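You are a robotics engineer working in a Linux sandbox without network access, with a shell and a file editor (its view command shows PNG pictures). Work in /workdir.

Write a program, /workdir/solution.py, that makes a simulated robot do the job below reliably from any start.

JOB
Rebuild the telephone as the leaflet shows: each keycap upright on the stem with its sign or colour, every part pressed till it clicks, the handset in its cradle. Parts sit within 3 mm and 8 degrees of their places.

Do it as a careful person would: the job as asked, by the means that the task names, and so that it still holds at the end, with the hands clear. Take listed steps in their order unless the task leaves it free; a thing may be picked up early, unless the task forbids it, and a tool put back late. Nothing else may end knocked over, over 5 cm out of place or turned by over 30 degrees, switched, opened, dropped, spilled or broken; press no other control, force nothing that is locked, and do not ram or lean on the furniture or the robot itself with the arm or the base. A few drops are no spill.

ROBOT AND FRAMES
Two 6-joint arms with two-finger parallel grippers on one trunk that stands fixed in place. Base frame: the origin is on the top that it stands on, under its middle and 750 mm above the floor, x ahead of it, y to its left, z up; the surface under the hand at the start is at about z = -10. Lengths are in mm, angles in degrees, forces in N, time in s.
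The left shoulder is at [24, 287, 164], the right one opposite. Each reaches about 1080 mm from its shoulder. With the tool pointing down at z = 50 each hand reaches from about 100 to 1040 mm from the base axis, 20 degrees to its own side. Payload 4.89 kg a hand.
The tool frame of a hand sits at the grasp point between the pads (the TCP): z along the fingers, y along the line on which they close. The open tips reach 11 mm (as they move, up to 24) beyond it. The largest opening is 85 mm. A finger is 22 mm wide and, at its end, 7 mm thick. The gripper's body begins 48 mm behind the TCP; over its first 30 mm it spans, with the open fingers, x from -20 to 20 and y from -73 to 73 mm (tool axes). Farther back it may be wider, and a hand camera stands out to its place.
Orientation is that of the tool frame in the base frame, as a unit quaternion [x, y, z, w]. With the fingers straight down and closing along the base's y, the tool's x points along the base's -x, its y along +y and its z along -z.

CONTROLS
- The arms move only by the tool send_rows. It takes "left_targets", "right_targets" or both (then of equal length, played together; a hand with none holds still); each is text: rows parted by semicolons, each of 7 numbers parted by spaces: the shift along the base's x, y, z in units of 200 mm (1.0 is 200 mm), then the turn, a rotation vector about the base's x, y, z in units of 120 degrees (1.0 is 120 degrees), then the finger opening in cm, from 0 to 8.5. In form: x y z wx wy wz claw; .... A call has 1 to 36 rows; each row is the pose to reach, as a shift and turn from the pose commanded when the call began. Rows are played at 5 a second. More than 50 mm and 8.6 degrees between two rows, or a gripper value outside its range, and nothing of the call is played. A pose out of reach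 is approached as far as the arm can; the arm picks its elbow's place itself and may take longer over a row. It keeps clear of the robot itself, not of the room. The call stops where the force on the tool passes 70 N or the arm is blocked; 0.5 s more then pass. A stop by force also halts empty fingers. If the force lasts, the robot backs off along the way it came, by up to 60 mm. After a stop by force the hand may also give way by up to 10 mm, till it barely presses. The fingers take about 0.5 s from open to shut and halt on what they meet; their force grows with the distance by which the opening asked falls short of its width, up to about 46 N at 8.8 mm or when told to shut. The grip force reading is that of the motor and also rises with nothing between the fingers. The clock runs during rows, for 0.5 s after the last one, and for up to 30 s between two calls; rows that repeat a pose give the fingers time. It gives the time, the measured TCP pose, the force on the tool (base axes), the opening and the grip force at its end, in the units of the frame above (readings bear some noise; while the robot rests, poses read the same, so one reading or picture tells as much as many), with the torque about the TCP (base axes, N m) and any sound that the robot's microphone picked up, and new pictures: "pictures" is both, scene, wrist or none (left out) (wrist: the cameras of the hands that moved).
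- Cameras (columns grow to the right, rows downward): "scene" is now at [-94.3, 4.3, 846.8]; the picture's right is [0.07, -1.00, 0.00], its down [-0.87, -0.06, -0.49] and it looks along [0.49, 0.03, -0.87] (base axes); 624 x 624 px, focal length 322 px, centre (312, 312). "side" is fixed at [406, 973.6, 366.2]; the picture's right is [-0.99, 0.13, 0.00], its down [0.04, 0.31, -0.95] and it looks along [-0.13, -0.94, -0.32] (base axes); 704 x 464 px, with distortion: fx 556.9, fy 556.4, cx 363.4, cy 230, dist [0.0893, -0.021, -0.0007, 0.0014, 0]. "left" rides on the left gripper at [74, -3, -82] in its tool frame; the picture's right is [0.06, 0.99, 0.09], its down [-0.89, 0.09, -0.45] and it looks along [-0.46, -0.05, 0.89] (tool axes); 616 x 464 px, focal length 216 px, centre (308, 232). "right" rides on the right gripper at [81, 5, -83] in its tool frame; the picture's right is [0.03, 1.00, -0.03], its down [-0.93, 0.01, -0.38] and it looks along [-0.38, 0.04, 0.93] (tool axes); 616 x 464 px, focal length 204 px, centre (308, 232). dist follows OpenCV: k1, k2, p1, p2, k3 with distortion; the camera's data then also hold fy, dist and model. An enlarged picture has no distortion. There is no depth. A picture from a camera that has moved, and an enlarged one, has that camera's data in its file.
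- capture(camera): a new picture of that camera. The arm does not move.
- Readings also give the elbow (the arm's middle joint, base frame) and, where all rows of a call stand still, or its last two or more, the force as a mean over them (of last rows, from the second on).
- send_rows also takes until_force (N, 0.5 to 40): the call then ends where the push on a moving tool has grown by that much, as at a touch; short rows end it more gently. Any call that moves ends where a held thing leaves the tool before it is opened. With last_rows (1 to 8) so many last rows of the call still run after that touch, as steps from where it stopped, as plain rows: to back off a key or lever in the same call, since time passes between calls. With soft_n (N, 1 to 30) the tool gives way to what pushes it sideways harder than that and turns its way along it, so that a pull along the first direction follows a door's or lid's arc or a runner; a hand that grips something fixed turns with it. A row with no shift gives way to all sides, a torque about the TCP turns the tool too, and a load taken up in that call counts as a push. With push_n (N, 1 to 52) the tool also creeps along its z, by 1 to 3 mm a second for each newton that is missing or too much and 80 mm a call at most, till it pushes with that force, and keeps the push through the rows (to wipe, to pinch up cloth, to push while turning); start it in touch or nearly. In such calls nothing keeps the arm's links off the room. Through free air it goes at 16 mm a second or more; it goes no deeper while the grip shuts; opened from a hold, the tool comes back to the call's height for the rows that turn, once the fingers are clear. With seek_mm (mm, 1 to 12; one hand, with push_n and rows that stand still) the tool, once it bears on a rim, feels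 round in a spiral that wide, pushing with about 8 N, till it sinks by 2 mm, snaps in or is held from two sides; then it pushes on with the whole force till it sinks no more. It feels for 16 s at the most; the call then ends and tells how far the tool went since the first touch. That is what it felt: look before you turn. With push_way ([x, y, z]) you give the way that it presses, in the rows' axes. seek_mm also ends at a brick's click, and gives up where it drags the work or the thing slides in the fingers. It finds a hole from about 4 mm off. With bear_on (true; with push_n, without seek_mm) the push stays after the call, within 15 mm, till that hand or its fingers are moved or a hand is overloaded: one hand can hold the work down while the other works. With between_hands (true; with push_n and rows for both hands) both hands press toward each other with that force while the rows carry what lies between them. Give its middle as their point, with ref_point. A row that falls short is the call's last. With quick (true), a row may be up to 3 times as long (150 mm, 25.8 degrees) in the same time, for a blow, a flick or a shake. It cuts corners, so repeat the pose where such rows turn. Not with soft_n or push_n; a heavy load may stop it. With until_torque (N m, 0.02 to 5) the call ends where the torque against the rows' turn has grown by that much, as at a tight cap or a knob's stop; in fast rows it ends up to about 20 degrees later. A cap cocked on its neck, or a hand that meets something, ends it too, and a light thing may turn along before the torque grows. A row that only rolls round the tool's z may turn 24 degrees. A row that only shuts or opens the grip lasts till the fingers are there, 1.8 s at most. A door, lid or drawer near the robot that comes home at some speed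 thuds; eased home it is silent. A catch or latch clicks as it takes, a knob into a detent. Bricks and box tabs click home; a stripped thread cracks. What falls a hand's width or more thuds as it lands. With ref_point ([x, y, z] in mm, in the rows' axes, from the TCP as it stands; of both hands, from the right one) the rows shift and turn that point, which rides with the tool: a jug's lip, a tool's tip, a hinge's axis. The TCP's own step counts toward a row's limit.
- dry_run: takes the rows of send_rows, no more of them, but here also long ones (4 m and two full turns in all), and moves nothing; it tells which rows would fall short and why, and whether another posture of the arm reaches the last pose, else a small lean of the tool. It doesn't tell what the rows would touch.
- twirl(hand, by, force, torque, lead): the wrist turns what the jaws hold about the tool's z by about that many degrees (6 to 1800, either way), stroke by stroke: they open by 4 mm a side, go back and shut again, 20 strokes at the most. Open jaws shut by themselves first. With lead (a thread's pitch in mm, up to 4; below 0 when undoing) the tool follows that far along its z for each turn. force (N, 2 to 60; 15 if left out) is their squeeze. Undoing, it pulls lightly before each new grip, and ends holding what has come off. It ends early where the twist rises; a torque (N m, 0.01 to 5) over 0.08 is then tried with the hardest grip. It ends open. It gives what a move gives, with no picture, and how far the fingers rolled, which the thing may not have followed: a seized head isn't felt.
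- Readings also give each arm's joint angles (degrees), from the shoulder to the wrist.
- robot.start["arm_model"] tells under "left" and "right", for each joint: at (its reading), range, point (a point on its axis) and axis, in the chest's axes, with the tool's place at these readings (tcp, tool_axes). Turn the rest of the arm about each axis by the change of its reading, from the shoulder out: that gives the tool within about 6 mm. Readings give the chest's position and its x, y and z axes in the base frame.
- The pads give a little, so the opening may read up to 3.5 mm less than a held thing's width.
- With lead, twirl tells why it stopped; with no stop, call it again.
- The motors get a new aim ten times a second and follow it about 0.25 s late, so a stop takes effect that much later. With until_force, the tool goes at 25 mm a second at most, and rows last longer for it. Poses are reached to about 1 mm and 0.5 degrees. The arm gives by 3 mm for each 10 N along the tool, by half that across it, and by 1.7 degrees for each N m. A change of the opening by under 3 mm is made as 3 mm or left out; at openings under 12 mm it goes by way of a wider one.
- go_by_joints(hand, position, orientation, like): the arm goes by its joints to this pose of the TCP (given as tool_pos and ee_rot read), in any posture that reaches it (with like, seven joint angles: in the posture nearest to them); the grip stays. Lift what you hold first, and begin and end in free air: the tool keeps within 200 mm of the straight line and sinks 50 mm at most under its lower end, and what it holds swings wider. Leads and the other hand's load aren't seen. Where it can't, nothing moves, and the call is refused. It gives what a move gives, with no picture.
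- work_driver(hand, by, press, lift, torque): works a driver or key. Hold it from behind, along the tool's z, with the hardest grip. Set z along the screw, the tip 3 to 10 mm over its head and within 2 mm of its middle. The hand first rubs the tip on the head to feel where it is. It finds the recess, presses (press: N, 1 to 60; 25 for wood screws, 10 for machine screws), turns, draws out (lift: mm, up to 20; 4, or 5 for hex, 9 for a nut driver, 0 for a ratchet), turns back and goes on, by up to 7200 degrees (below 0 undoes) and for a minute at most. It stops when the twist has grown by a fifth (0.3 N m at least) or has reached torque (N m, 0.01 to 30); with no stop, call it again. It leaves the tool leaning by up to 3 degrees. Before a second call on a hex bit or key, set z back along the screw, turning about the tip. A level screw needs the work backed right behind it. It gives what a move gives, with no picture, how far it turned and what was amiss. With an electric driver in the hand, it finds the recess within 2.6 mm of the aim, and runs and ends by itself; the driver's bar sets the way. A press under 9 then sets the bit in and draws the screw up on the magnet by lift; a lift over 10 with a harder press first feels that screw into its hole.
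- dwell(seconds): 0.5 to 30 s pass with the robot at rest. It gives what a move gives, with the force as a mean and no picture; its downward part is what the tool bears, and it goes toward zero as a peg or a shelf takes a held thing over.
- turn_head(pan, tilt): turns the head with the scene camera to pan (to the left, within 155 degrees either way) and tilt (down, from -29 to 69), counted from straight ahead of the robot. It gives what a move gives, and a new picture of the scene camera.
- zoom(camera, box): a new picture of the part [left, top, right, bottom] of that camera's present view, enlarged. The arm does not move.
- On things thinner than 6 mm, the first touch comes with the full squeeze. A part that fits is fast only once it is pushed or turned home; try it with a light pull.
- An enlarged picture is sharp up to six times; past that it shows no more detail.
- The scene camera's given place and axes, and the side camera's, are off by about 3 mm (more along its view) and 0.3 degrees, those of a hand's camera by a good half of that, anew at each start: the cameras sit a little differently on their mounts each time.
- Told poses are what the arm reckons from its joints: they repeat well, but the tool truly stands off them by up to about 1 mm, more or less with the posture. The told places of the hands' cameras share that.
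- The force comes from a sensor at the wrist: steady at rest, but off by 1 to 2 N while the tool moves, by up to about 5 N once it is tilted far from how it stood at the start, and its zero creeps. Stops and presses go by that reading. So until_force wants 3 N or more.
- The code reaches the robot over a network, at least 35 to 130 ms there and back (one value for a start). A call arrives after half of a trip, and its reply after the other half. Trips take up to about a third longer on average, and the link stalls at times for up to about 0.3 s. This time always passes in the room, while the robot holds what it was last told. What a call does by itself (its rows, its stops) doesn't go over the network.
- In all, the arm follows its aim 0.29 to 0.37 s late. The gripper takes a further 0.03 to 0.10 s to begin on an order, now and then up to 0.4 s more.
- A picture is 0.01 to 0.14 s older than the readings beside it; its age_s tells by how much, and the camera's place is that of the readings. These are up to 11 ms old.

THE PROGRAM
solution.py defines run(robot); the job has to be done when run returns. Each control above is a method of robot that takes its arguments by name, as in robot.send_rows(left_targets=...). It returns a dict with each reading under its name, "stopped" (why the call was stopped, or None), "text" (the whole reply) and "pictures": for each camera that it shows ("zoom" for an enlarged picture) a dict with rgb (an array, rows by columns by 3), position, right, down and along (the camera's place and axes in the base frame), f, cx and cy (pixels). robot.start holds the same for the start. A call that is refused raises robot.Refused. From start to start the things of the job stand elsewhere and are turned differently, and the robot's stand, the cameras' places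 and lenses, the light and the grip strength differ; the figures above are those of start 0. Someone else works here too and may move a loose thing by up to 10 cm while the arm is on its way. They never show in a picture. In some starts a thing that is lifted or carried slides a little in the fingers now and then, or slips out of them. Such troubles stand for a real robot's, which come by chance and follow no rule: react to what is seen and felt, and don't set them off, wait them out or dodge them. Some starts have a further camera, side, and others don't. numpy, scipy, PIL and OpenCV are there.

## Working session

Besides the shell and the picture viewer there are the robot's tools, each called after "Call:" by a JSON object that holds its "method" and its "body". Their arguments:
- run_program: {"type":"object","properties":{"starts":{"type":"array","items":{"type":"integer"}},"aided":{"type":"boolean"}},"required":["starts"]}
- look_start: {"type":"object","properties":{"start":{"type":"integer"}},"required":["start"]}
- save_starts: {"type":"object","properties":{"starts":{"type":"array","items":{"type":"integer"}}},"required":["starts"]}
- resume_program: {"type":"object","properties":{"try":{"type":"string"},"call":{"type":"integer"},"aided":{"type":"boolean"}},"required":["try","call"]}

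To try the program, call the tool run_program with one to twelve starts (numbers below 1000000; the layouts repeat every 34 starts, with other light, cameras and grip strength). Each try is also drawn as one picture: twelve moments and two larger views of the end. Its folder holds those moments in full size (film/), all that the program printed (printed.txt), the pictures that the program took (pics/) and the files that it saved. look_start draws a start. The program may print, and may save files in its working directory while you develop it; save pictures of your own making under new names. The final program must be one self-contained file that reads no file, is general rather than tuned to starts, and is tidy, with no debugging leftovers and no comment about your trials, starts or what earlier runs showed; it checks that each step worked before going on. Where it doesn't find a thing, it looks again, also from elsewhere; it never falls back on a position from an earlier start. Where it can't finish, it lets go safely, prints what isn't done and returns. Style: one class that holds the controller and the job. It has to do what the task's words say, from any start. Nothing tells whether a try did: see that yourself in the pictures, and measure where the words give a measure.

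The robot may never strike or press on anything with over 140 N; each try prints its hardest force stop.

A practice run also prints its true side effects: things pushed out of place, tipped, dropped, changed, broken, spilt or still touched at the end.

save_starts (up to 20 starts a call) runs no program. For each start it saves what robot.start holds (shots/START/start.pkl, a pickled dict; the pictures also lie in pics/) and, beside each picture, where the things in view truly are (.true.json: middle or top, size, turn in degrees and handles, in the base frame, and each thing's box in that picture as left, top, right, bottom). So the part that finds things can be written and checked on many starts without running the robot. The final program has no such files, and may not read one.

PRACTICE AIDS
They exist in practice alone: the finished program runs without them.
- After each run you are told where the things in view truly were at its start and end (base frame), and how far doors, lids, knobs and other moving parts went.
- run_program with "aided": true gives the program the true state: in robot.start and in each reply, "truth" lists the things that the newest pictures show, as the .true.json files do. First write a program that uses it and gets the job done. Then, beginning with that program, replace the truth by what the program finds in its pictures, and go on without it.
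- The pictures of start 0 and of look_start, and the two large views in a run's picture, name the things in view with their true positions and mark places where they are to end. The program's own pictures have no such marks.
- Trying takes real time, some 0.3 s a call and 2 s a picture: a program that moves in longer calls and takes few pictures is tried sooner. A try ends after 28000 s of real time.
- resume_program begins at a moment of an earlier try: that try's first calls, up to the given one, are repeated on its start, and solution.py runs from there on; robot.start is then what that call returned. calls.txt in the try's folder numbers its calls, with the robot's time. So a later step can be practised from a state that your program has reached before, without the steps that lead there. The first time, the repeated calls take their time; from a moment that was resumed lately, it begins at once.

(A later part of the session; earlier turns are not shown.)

```bash
cd /workdir && sed -n 1,290p src/g_job.py
```

```text
# ---------------------------------------------------------------------------------- the job

CRUISE = 64
RELEASE = 4
BERTH = 12
PATIENCE = 4


class Rebuilder:
    """Holds the controller and the job.  A step that did not work raises RuntimeError."""

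    def __init__(self, robot):
        self.robot = robot
        self.reading = dict(robot.start)
        self.sounds = ""
        self.hand = "left"
        self.aims = {hand: self.tool(hand) for hand in SIDES}
        self.openings = dict.fromkeys(SIDES, 85.0)
        self.cameras = {hand: view_of(robot.start["pictures"][hand]) for hand in SIDES}
        self.mounts = {hand: inverse(self.tool(hand)) @ self.cameras[hand].pose for hand in SIDES}
        self.corrections = {}
        self.table_tones = {}
        self.level = -5.0
        self.scale = 1.0
        self.table = self.leaflet = self.phone = self.pad_colours = self.parts = self.held = None
        self.loose = {}
        self.seated = {}
        self.bad_stances = []
        self.map_in_doubt = True

    # ------------------------------------------------------------------------------ moving

    def tool(self, hand=None):
        hand = hand or self.hand
        turn = Rotation.from_quat(self.reading[f"{hand}_ee_rot"]).as_rotvec(degrees=True)
        return frame(self.reading[f"{hand}_tool_pos"], turn)

    @property
    def aim(self):
        return self.aims[self.hand]

    @property
    def width(self):
        return self.reading[f"{self.hand}_gripper_width"]

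    @property
    def upward_force(self):
        return self.reading[f"{self.hand}_wrist_force"][2]

    def send(self, poses, opening=None, **options):
        """Play poses as rows.  Returns whether a touch that was asked for ended them."""
        if opening is not None:
            self.openings[self.hand] = opening
        far_round = max(gap(self.aim, pose)[1] for pose in poses) > 170
        for chunk in itertools.batched(poses, 20 if far_round else 36):
            rows = [[*(pose[:3, 3] - self.aim[:3, 3]) / 200, *turn_of(pose @ inverse(self.aim)) / 120,
                     self.openings[self.hand] / 10] for pose in chunk]
            text = ";".join(" ".join(f"{number:.5f}" for number in row) for row in rows)
            reply = self.robot.send_rows(**{f"{self.hand}_targets": text}, **options)
            self.reading.update(reply)
            self.sounds += f" {reply.get('heard') or ''}"
            self.aims[self.hand] = self.tool() if reply["stopped"] else chunk[-1]
            if self.held and self.width < 4:
                self.held = None
                raise LookupError("it has slipped out of the fingers")
            if reply["stopped"] and "until_force" in options:
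                return True
            if reply["stopped"]:
                raise RuntimeError(reply["stopped"])
        return False

    def go(self, poses, opening=None):
        """Move through free air, come to rest, and check that the tool has arrived."""
        self.send([*poses, poses[-1], poses[-1]], opening)
        distance, angle = gap(self.tool(), self.aim)
        if distance > 3 or angle > 2:
            self.shun(self.aim)
            self.aims[self.hand] = self.tool()
            raise RuntimeError("the arm fell short")
        error = inverse(self.aim) @ self.tool()
        self.aims[self.hand] = self.aim @ frame(error[:3, 3] / 3, turn_of(error) / 3)

    def travel(self, goal, opening=None):
        """Go to a pose above the work, on a way that keeps clear of everything."""
        lowest = self.level + CRUISE - 12 - BERTH + (self.held.part.sag if self.held else 0)
        blocks = self.surroundings(self.hand) + [block(flat(), [(-2e3,) * 3, (2e3, 2e3, lowest)], 0)]
        carried = hand_balls(self.width if opening is None else opening)
        if self.held:
            rim = apply(inverse(self.held.grip), footprint(self.held.part))
            carried = np.vstack([carried, np.column_stack([rim, np.full(len(rim), 4)])])
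        start, end = stances_of(self.hand, [self.aim, goal])
        chain = route(start, end, lambda stances: clearance(self.hand, stances, carried, blocks) - BERTH)
        stances = np.vstack([sweep(self.hand, *leg) for leg in itertools.pairwise(chain)])
        self.go(poses_of(self.hand, stances), opening)

    def rise(self, height):
        self.send(line(self.aim, raised(self.aim, height), 25))

    def set_fingers(self, opening):
        self.send([self.aim] * 2, opening)

    def park(self):
        """Stand the arm upright over its foot, out of the head camera's view."""
        if gap(self.aim, PARKED[self.hand])[0] > 5:
            self.travel(PARKED[self.hand], 20)

    def take_hand(self, hand):
        if hand != self.hand:
            self.park()
            self.hand = hand

    # ------------------------------------------------------------------------------ obstacles

    def surroundings(self, hand):
        """What stands tall round an arm: the rest of the robot, the leaflet and the walls."""
        other, = set(SIDES) - {hand}
        stance = stances_of(other, PARKED[other] if self.table else self.aims[other])
        upper, lower, tool, _ = arm_balls(other, stance, np.array(
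            [(0.0, 0, -10, 60), (20, 0, -90, 100), (0, 0, -200, 70)]))
        blocks = robot_blocks() + [block(frame(ball[:3]), [(0, 0, 0)], ball[3] + 15)
                                   for ball in (*upper[0], *lower[0, ::2], *tool[0])]
        if self.table:
            edge, width = self.table
            blocks += [block(edge, [(15, -2e3, 0), (2e3, 2e3, 2e3)], 0)]
            blocks += [block(edge, [(-2e3, side * (width / 2 + 10), 0), (0, side * 2e3, 2e3)], 0)
                       for side in (-1, 1)]
            edge, width = self.leaflet
            blocks += [block(edge @ frame(turn=(0, 26, 0)),
                             [(0, -width / 2, 0), (300, width / 2, 345)], 5)]
        return blocks

    def work_blocks(self, apart_from):
        """The table, the telephone and all parts but one."""
        blocks = [block(flat(), [(-2e3,) * 3, (2e3, 2e3, self.level)], 0)]
        blocks += [block(self.phone, self.scale * solid, 1.5) for solid in (BODY, *RIMS)]
        placed = [(name, pose, 2.5) for name, pose in self.loose.items()]
        placed += [(name, self.phone @ seat, 0.3) for name, seat in self.seated.items()]
        return blocks + [block(pose, solid, margin) for name, pose, margin in placed
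                         if name != apart_from for solid in self.parts[name].solids]

    # ------------------------------------------------------------------------------ looking

    def picture(self, camera, box):
        reply = self.robot.zoom(camera=camera, box=[float(side) for side in box])
        view = view_of(reply["pictures"]["zoom"])
        view.pose = view.pose @ self.corrections.get(camera, flat())
        return view

    def close_up(self, point, span):
        """The hand camera's picture of about this many mm round a point."""
        whole = self.cameras[self.hand]
        whole.pose = self.tool() @ self.mounts[self.hand]
        size = np.array(whole.rgb.shape[1::-1])
        half = size / 2 * np.clip(span * density_at(whole, point) / size[1], 1 / 6, 1)
        middle = np.clip(project(whole, point), half, size - half)
        return self.picture(self.hand, [*middle - half, *middle + half])

    def panorama(self, camera, factor, rows):
        """Enlarged pictures of some rows of a camera's view, joined into one."""
        size = np.tile(self.cameras[camera].rgb.shape[1::-1], 2) / factor
        tiles = [[self.picture(camera, size * (column, row, column + 1, row + 1))
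                  for column in range(factor)] for row in rows]
        view = tiles[0][0]
        view.rgb = np.vstack([np.hstack([tile.rgb for tile in row]) for row in tiles])
        return view

    def phone_mark(self):
        """The flat figure by which the telephone is measured, and the tone that sets it off."""
        if "face plate" in self.seated:
            return LABEL + self.seated["face plate"][:3, 3] / self.scale, LIGHTER
        return BOARD, GREENER

    def calibrate_hand_camera(self):
        """Look at the telephone from several sides, heights and leans, and make the views agree."""
        centre = apply(self.phone, self.scale * BOARD.mean(axis=0))
        blocks = self.surroundings(self.hand) + self.work_blocks(None)
        views = []
        for roll, distance, lean in ((-80, 250, 0), (-80, 105, 0), (0, 115, -25), (80, 105, 0)):
            poses = vantages(centre, distance, [lean])
            stances = stances_of(self.hand, poses)
            cramped = np.maximum(10 - clearance(self.hand, stances, hand_balls(32), blocks), 0)
            self.travel(poses[(abs(stances[:, 5] - roll) + 100 * cramped).argmin()], 32)
            if not views:
                self.table_tones[self.hand] = table_tone(self.close_up(centre, np.inf), self.level)
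            views.append(self.close_up(centre, 240))
        first, rough = not self.corrections, self.phone
        self.corrections[self.hand], self.phone, self.scale = calibrate(views, rough, self.scale, first)
        if first:
            self.level = self.phone[2, 3] - self.scale * DECK_HEIGHT
            self.parts = catalogue(self.scale, self.pad_colours)
            self.calibrate_head_camera(rough)

    def calibrate_head_camera(self, rough_phone):
        """Shift the head camera, and what it has seen, so that it shows the telephone where it is."""
        view = self.cameras["scene"]

        def seen_at(pose, z):
            return onto_level(view, project(view, pose[:3, 3]), z)[0]

        def amended(pose):
            return flat(*seen_at(pose, self.level) + shift, yaw_of(pose))

        shift = self.phone[:3, 3] - seen_at(rough_phone, self.phone[2, 3])
        self.corrections["scene"] = frame(shift @ view.pose[:3, :3])
        self.loose = {name: amended(pose) for name, pose in self.loose.items()}
        self.leaflet = amended(self.leaflet[0]), self.leaflet[1]

    def track_phone(self, part):
        """Measure the telephone anew, by the mark that is nearest to a part's seat."""
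        if part.stem is None:
            (mark, contrast), freedoms = self.phone_mark(), (0, 1, 5)
        else:
            mark, contrast, freedoms = part.stem + part.seats[0][:3, 3] / self.scale, LIGHTER, (0, 1)
        view = self.close_up(apply(self.phone, self.scale * mark.mean(axis=0)),
                             1.5 * norm(np.ptp(mark, axis=0)))
        pose, share = fit_outline(view, [self.scale * mark], self.phone, contrast, (5, 3, 1.5, 1), freedoms)
        if share < 0.4:
            raise LookupError("the telephone is not where it was")
        self.phone = pose

    def survey(self):
        """Map the table with the head camera."""
        self.park()
        view = self.panorama("scene", 6, (1.5, 2.5, 3.5))
        table = table_tone(view, self.level)
        chart = chart_of(view, table, (380, 0, self.level), (1000, 1800))
        self.table = self.table or find_table(chart)
        self.crop(chart)
        self.leaflet = self.leaflet or find_leaflet(chart)
        self.crop(chart)
        self.phone, scale = find_phone(view, chart, *self.phone_mark(), self.scale)
        if not self.parts:
            self.scale, self.pad_colours = scale, read_pads(view, table, self.phone, scale)
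            self.parts = catalogue(self.scale, self.pad_colours)
        self.loose = self.find_parts(view, chart)

    def crop(self, chart):
        """Leave only the table top in a map, without what the leaflet covers."""
        edge, width = self.table
        keep_within(chart, apply(edge, rectangle(850, width - 10, 0, -430)))
        if self.leaflet:
            edge, width = self.leaflet
            face = apply(edge @ frame(turn=(0, -62, 0)), rectangle(345, width + 4, 0, 170))
            rays = face - chart.eye
            keep_within(chart, chart.eye + rays * (self.level - chart.eye[2]) / np.minimum(rays[:, 2:], -30), False)

    def find_parts(self, view, chart):
        """Poses of the loose parts that a picture shows, on the table or on the telephone."""
        deck = [block(self.phone, self.scale * BODY, 0)]
        readings = []
        for family in set(FAMILIES.values()):
            for patch in patches(chart, family, 10, (70, 1300)):
                pose = raised(patch.pose, -10)
                on_deck = onto_level(view, project(view, patch.pose[:3, 3]), self.phone[2, 3] + 10)
                if distance_to(deck, on_deck - (0, 0, 15)) < 0:
                    pose[:3, 3] = on_deck[0] - (0, 0, 10)
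                if patch.sides[0] < 45:
                    readings.append(examine(view, self.parts, family, pose))
                elif family == "neutral":
                    readings += [("face plate", *fit_part(
                        view, self.parts["face plate"], pose @ flat(yaw=yaw), 6)) for yaw in (0, 180)]
        handset = self.parts["handset"]
        readings.append(("handset", *fit_part(view, handset, match_shape(chart, handset), 12)))
        return {name: pose for name, pose, certainty in sorted(readings, key=lambda entry: entry[2])
                if certainty > SURE and name not in self.seated}

    def search(self, name):
        """Look for a part with the hand cameras, first where the robot hides the table from its head."""
        edge, width = self.leaflet
        hidden = [(80, 0), (190, -570), (190, 570), (10, 90), (10, -90)]
        hidden += [apply(edge, (40, side * (width / 2 + 50), 0))[:2] for side in (-1, 1)]
        for x, y in hidden + list(itertools.product((220, 440), (-400, -130, 130, 400))):
            point = np.array([x, y, self.level])
            poses = vantages(point, 150, (10, 30), ahead=25)
            outlooks = []
            for hand in SIDES:
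                blocks, stances = self.surroundings(hand), stances_of(hand, poses)
                room = clearance(hand, stances, hand_balls(32), blocks + self.work_blocks(None))
                sight = distance_to(blocks, (point + (poses @ self.mounts[hand])[:, :3, 3]) / 2)
                costs = self.effort(hand, stances) - np.minimum(sight, 50)
                outlooks += [(cost, hand, pose) for cost, pose in zip(costs[room > 5], poses[room > 5])]
            if not outlooks:
                continue
            _, hand, pose = min(outlooks, key=lambda outlook: outlook[0])
            self.take_hand(hand)
            self.travel(pose, 32)
            view = self.panorama(hand, 3, (0, 1))
            chart = chart_of(view, self.table_tones[hand], (x, y, self.level), (480, 480))
            self.crop(chart)
```

```bash
cd /workdir && sed -n 290,560p src/g_job.py
```

```text
            self.crop(chart)
            self.loose.update(self.find_parts(view, chart))
            if name in self.loose:
                return
        raise LookupError("it is nowhere to be seen")

    def measure(self, part, pose, reach):
        """Name and pose of what the hand camera shows where a part should be."""
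        view = self.close_up(apply(pose, (0, 0, part.height)), 1.2 * np.ptp(footprint(part)) + 2 * reach)
        if part.name in LETTERING:
            alike = [self.parts[name] for name in LETTERING if self.parts[name].colour == part.colour]
            name, pose, certainty = read_key(view, alike, pose, reach)
        else:
            name, (pose, certainty) = part.name, fit_part(view, part, pose, reach)
        if certainty < SURE:
            raise LookupError("it is not where it was")
        return name, pose

    def seen_grip(self):
        """The tool's pose on the held part, as its lettering or label shows it."""
        part, pose = self.held.part, self.tool() @ inverse(self.held.grip)
        top, certainty = apply(pose, (0, 0, part.height)), 1.0
        if part.name in LETTERING:
            (certainty, pose), = match_sign(self.close_up(top, 0), [part], pose, 4, np.arange(-2, 2.1, 0.5), 5)
        elif part.name == "face plate":
            pose, certainty = fit_label(self.close_up(top, 100), pose, self.scale, (4, 1.5, 0.8))
        if certainty < 0.65:
            raise RuntimeError("it has slid in the fingers")
        return inverse(pose) @ self.tool()

    # ------------------------------------------------------------------------------ choosing grips

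    def effort(self, hand, stances):
        """Roughly the seconds it takes to bring a hand to these stances."""
        return duration(stances, stances_of(hand, self.aims[hand])) + 8 * (hand != self.hand)

    def shun(self, pose):
        """Note a tool pose at which a step did not work, so that another is tried next."""
        self.bad_stances.append((self.hand, stances_of(self.hand, pose)))

    def hindrance(self, hand, poses, opening, part, lift=raised):
        """A cost for each tool pose: nothing in the open, infinite where the hand does not fit."""
        stances, carried = stances_of(hand, poses), hand_balls(opening)
        way_in = stances_of(hand, [lift(poses, height) for height in (0, CRUISE / 2, CRUISE)])
        room = clearance(hand, way_in, carried, self.surroundings(hand)).reshape(3, -1).min(axis=0)
        fits = (room > 0) & (clearance(hand, stances, carried, self.work_blocks(part.name)) > 0)
        failures = sum(duration(stances, bad) < 0.35 for owner, bad in self.bad_stances if owner == hand)
        return np.where(fits, np.maximum(20 - room, 0) + 20 * failures, np.inf)

    def best_grip(self, part, pose):
        """The handiest grip on a part, with the seat that it can reach (None: only a regrip helps)."""
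        choices, lift = [], raised if part.sag else backed
        for hand, width in itertools.product(SIDES, {grip[1] for grip in part.grips}):
            ways = [(grip_pose(part.hold, yaw, lean), reluctance + abs(lean) * 0.8, lean)
                    for yaw, span, reluctance in part.grips if span == width
                    for lean in range(-30, 46, 15)]
            grips, costs, leans = map(np.array, zip(*ways))
            taking = stances_of(hand, pose @ grips)
            costs = costs + self.effort(hand, taking) + self.hindrance(hand, pose @ grips, width + 12, part, lift)
            goals = np.array([self.phone @ seat @ grips for seat in part.seats])
            onward = (self.hindrance(hand, goals, width + RELEASE, part).reshape(goals.shape[:2])
                      + duration(taking, stances_of(hand, goals).reshape(len(goals), -1, 6)))
            direct = (onward.min(axis=0) < 35) & (leans <= 30)
            costs = costs + np.where(direct, onward.min(axis=0), 35)
            index = costs.argmin()
            choices.append(SimpleNamespace(
                part=part, hand=hand, grip=grips[index], width=width, play=1.8, lift=lift, cost=costs[index],
                seat=part.seats[onward[:, index].argmin()] if direct[index] else None))
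        if part.colour != "dark" and min(choice.cost for choice in choices) > 90:
            choices += [self.rough_grip(hand, part, pose) for hand in SIDES]
        return min(choices, key=lambda choice: choice.cost)

    def rough_grip(self, hand, part, pose):
        """A grip across a small part's corners, or off its middle, to fetch it out of a tight spot."""
        ways = [(flat(yaw=yaw) @ flat(np.clip(lean / 5, -6, 6)) @ grip_pose(part.hold, 0, lean), abs(lean))
                for yaw in range(0, 360, 15) for lean in range(-30, 61, 15)]
        grips, leans = map(np.array, zip(*ways))
        width = norm(np.ptp(footprint(part), axis=0)) - 4
        costs = (70 + 0.4 * leans + self.effort(hand, stances_of(hand, pose @ grips))
                 + self.hindrance(hand, pose @ grips, width + 12, part, backed))
        return SimpleNamespace(part=part, hand=hand, grip=grips[costs.argmin()], width=width,
                               play=width / 2, lift=backed, cost=costs.min(), seat=None)

    # ------------------------------------------------------------------------------ handling

    def approach(self, part):
        """Bring a hand over a part and measure it from there.  Returns the grip to take."""
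        measured = False
        for _ in range(8):
            if part.name not in self.loose:
                self.search(part.name)
            pose = self.resting(self.loose[part.name])
            choice = self.best_grip(part, pose)
            if choice.cost == np.inf:
                raise RuntimeError("no hand can get at it")
            above = choice.lift(pose @ choice.grip, CRUISE)
            distance, angle = gap(above, self.aim)
            if measured and choice.hand == self.hand and distance < 25 and angle < 12:
                return choice
            self.take_hand(choice.hand)
            self.travel(above, choice.width + 12)
            name, pose = self.measure(part, pose, 14)
            measured = name == part.name
            del self.loose[part.name]
            if name in self.loose:
                self.loose[part.name] = self.loose[name]
            self.loose[name] = pose
        raise LookupError("it cannot be made out")

    def resting(self, pose):
        """The same pose at the height of the table or of the deck, whichever is nearer."""
        drops = pose[2, 3] - np.array([self.level, self.phone[2, 3]])
        return raised(pose, -min(drops, key=abs))

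    def pick(self, choice):
        """Close the fingers on a part, measure it between them and lift it."""
        goal = self.loose[choice.part.name] @ choice.grip
        above = choice.lift(goal, 45)
        self.go(line(self.aim, above) + line(above, goal, 16), choice.width + 12)
        self.set_fingers(0)
        if abs(self.width - choice.width) > choice.play:
            self.shun(goal)
            self.set_fingers(choice.width + 12)
            raise LookupError("the fingers did not close on it squarely")
        self.held, choice.width = choice, self.width
        del self.loose[choice.part.name]
        choice.grip = choice.grip @ frame((inverse(goal) @ self.tool())[:3, 3] * (1, 0, 1))
        if choice.seat is not None:
            choice.grip = self.seen_grip()
        self.send(line(self.aim, choice.lift(self.aim, CRUISE + choice.part.sag), 25))

    def press(self, force):
        """Push down until a click or this force, then take the load off.  Returns whether it clicked."""
        zero = self.upward_force - STIFFNESS * (self.tool()[2, 3] - self.aim[2, 3])
        for _ in range(4):
            missing = force - (self.upward_force - zero)
            if "snap" in self.sounds or missing < 4:
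                break
            self.send(line(self.aim, raised(self.aim, -missing / STIFFNESS), 3))
        self.send(line(self.aim, raised(self.aim, self.tool()[2, 3] - self.aim[2, 3] - 0.5)))
        return "snap" in self.sounds

    def let_go(self):
        self.held = None
        self.set_fingers(self.width + RELEASE)

    def insert(self):
        """Carry the held part to its seat, push it home and let go."""
        part, seat, grip = self.held.part, self.held.seat, self.held.grip
        height = CRUISE + part.sag - self.scale * DECK_HEIGHT
        aside = flat(*-part.aside * grip[:2, 0])
        self.travel(raised(self.phone @ seat @ aside @ grip, height))
        if gap(self.seen_grip(), grip)[0] > 0.8 or abs(self.width - self.held.width) > 1.2:
            raise RuntimeError("it has slid in the fingers")
        self.track_phone(part)
        goal = self.phone @ seat @ grip
        if part.aside:
            self.travel(raised(goal, height))
        self.sounds = ""
        above = raised(goal, height - 8)
        self.send(line(self.aim, above) + line(above, raised(goal, 1), 5), until_force=5)
        clicked = self.tool()[2, 3] - goal[2, 3] < 15 and self.press(30)
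        if not clicked and self.tool()[2, 3] - goal[2, 3] > 3:
            self.shun(goal)
            raise RuntimeError("it does not slip onto its seat")
        self.let_go()
        self.rise(max(height, part.height + 15))
        if not clicked and part.name != "handset":
            self.press_from_above(part, seat)
        self.seated[part.name] = seat

    def press_from_above(self, part, seat):
        """Press a part home with the shut fingers, harder than a grip can."""
        top = self.phone @ seat
        poses = np.array([top @ grip_pose(part.height + 2, yaw, 0) for yaw in range(0, 360, 90)])
        costs = (self.hindrance(self.hand, poses, 0, part)
                 + self.effort(self.hand, stances_of(self.hand, poses)))
        goal = poses[costs.argmin()]
        self.travel(raised(goal, 20), 0)
        self.send(line(self.aim, goal, 8))
        clicked = self.press(56)
        self.rise(25)
        if not clicked:
            raise LookupError("it does not click")

    def set_down(self):
        """Put the held part on a free place of the table, where it is handy to take again."""
        part, grip = self.held.part, self.held.grip
        places = np.array([flat(x, y, self.level, yaw) for x in range(140, 600, 30)
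                           for y in range(-540, 541, 30) for yaw in range(0, 360, 45)])
        blocks = self.surroundings(self.hand) + self.work_blocks(part.name)[1:]
        stances = stances_of(self.hand, places @ grip)
        for place in places[self.effort(self.hand, stances).argsort()]:
            if (distance_to(blocks, apply(place, footprint(part))).min() > 22
                    and self.hindrance(self.hand, place @ grip, self.held.width + 12, part)[0] < 10
                    and self.best_grip(part, place).seat is not None):
                break
        else:
            raise RuntimeError("there is no room to put it down")
        self.travel(raised(place @ grip, CRUISE + part.sag))
        self.go(line(self.aim, raised(place @ grip, 14 + part.sag), 25))
        self.send(line(self.aim, raised(place @ grip, -1), 3), until_force=12 if part.sag else 5)
        self.let_go()
        self.loose[part.name] = place
        self.rise(CRUISE)

    def take_stock(self):
        """Free the hand, look at everything if in doubt, and calibrate what is not calibrated yet."""
        short = self.level + CRUISE + FINGERTIP - self.aim[2, 3]
        if short > 0:
            self.rise(short + 5)
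        if self.held:
            self.set_down()
        if self.map_in_doubt:
            self.survey()
            self.map_in_doubt = False
        for hand in sorted(SIDES, key=lambda hand: -SIDES[hand] * self.phone[1, 3]):
            if hand not in self.corrections:
                self.take_hand(hand)
                self.calibrate_hand_camera()

    def mount(self, name):
        """Bring one part from wherever it lies to its seat."""
        for _ in range(3):
            self.pick(self.approach(self.parts[name]))
            if self.held.seat is not None:
                return self.insert()
            self.set_down()
        raise RuntimeError("no grip on it reaches its seat")

    def clear_view(self):
        """Draw both hands back over the leaflet's top, stand the arms up and look down."""
        for self.hand in SIDES:
            x, _, z = self.aim[:3, 3]
            self.go(line(self.aim, flat(min(480 - x, 0), 0, max(400 - z, 0)) @ self.aim), 20)
        for self.hand in SIDES:
            self.park()
        self.cameras["scene"] = view_of(self.robot.turn_head(pan=0, tilt=66)["pictures"]["scene"])

    def next_part(self, names):
        """Of the parts of one step, the handiest."""
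        return min(names, key=lambda name: self.best_grip(self.parts[name], self.resting(self.loose[name])).cost
                   if name in self.loose else np.inf)

    def work(self):
        """Mount the parts step by step, and take stock anew after each setback."""
        setbacks, name = Counter(), "telephone"
        for step in STEPS:
            while missing := [part for part in step if part not in self.seated]:
                try:
                    self.take_stock()
                    name = self.next_part(missing)
                    self.mount(name)
                    self.bad_stances.clear()
                except (LookupError, RuntimeError, self.robot.Refused) as setback:
                    print(f"{name}: {setback}")
                    self.map_in_doubt |= isinstance(setback, LookupError)
                    setbacks[name] += 1
                    if setbacks[name] > PATIENCE:
                        return

    def rebuild(self):
        self.clear_view()
        self.work()
        self.park()


def run(robot):
    Rebuilder(robot).rebuild()
```

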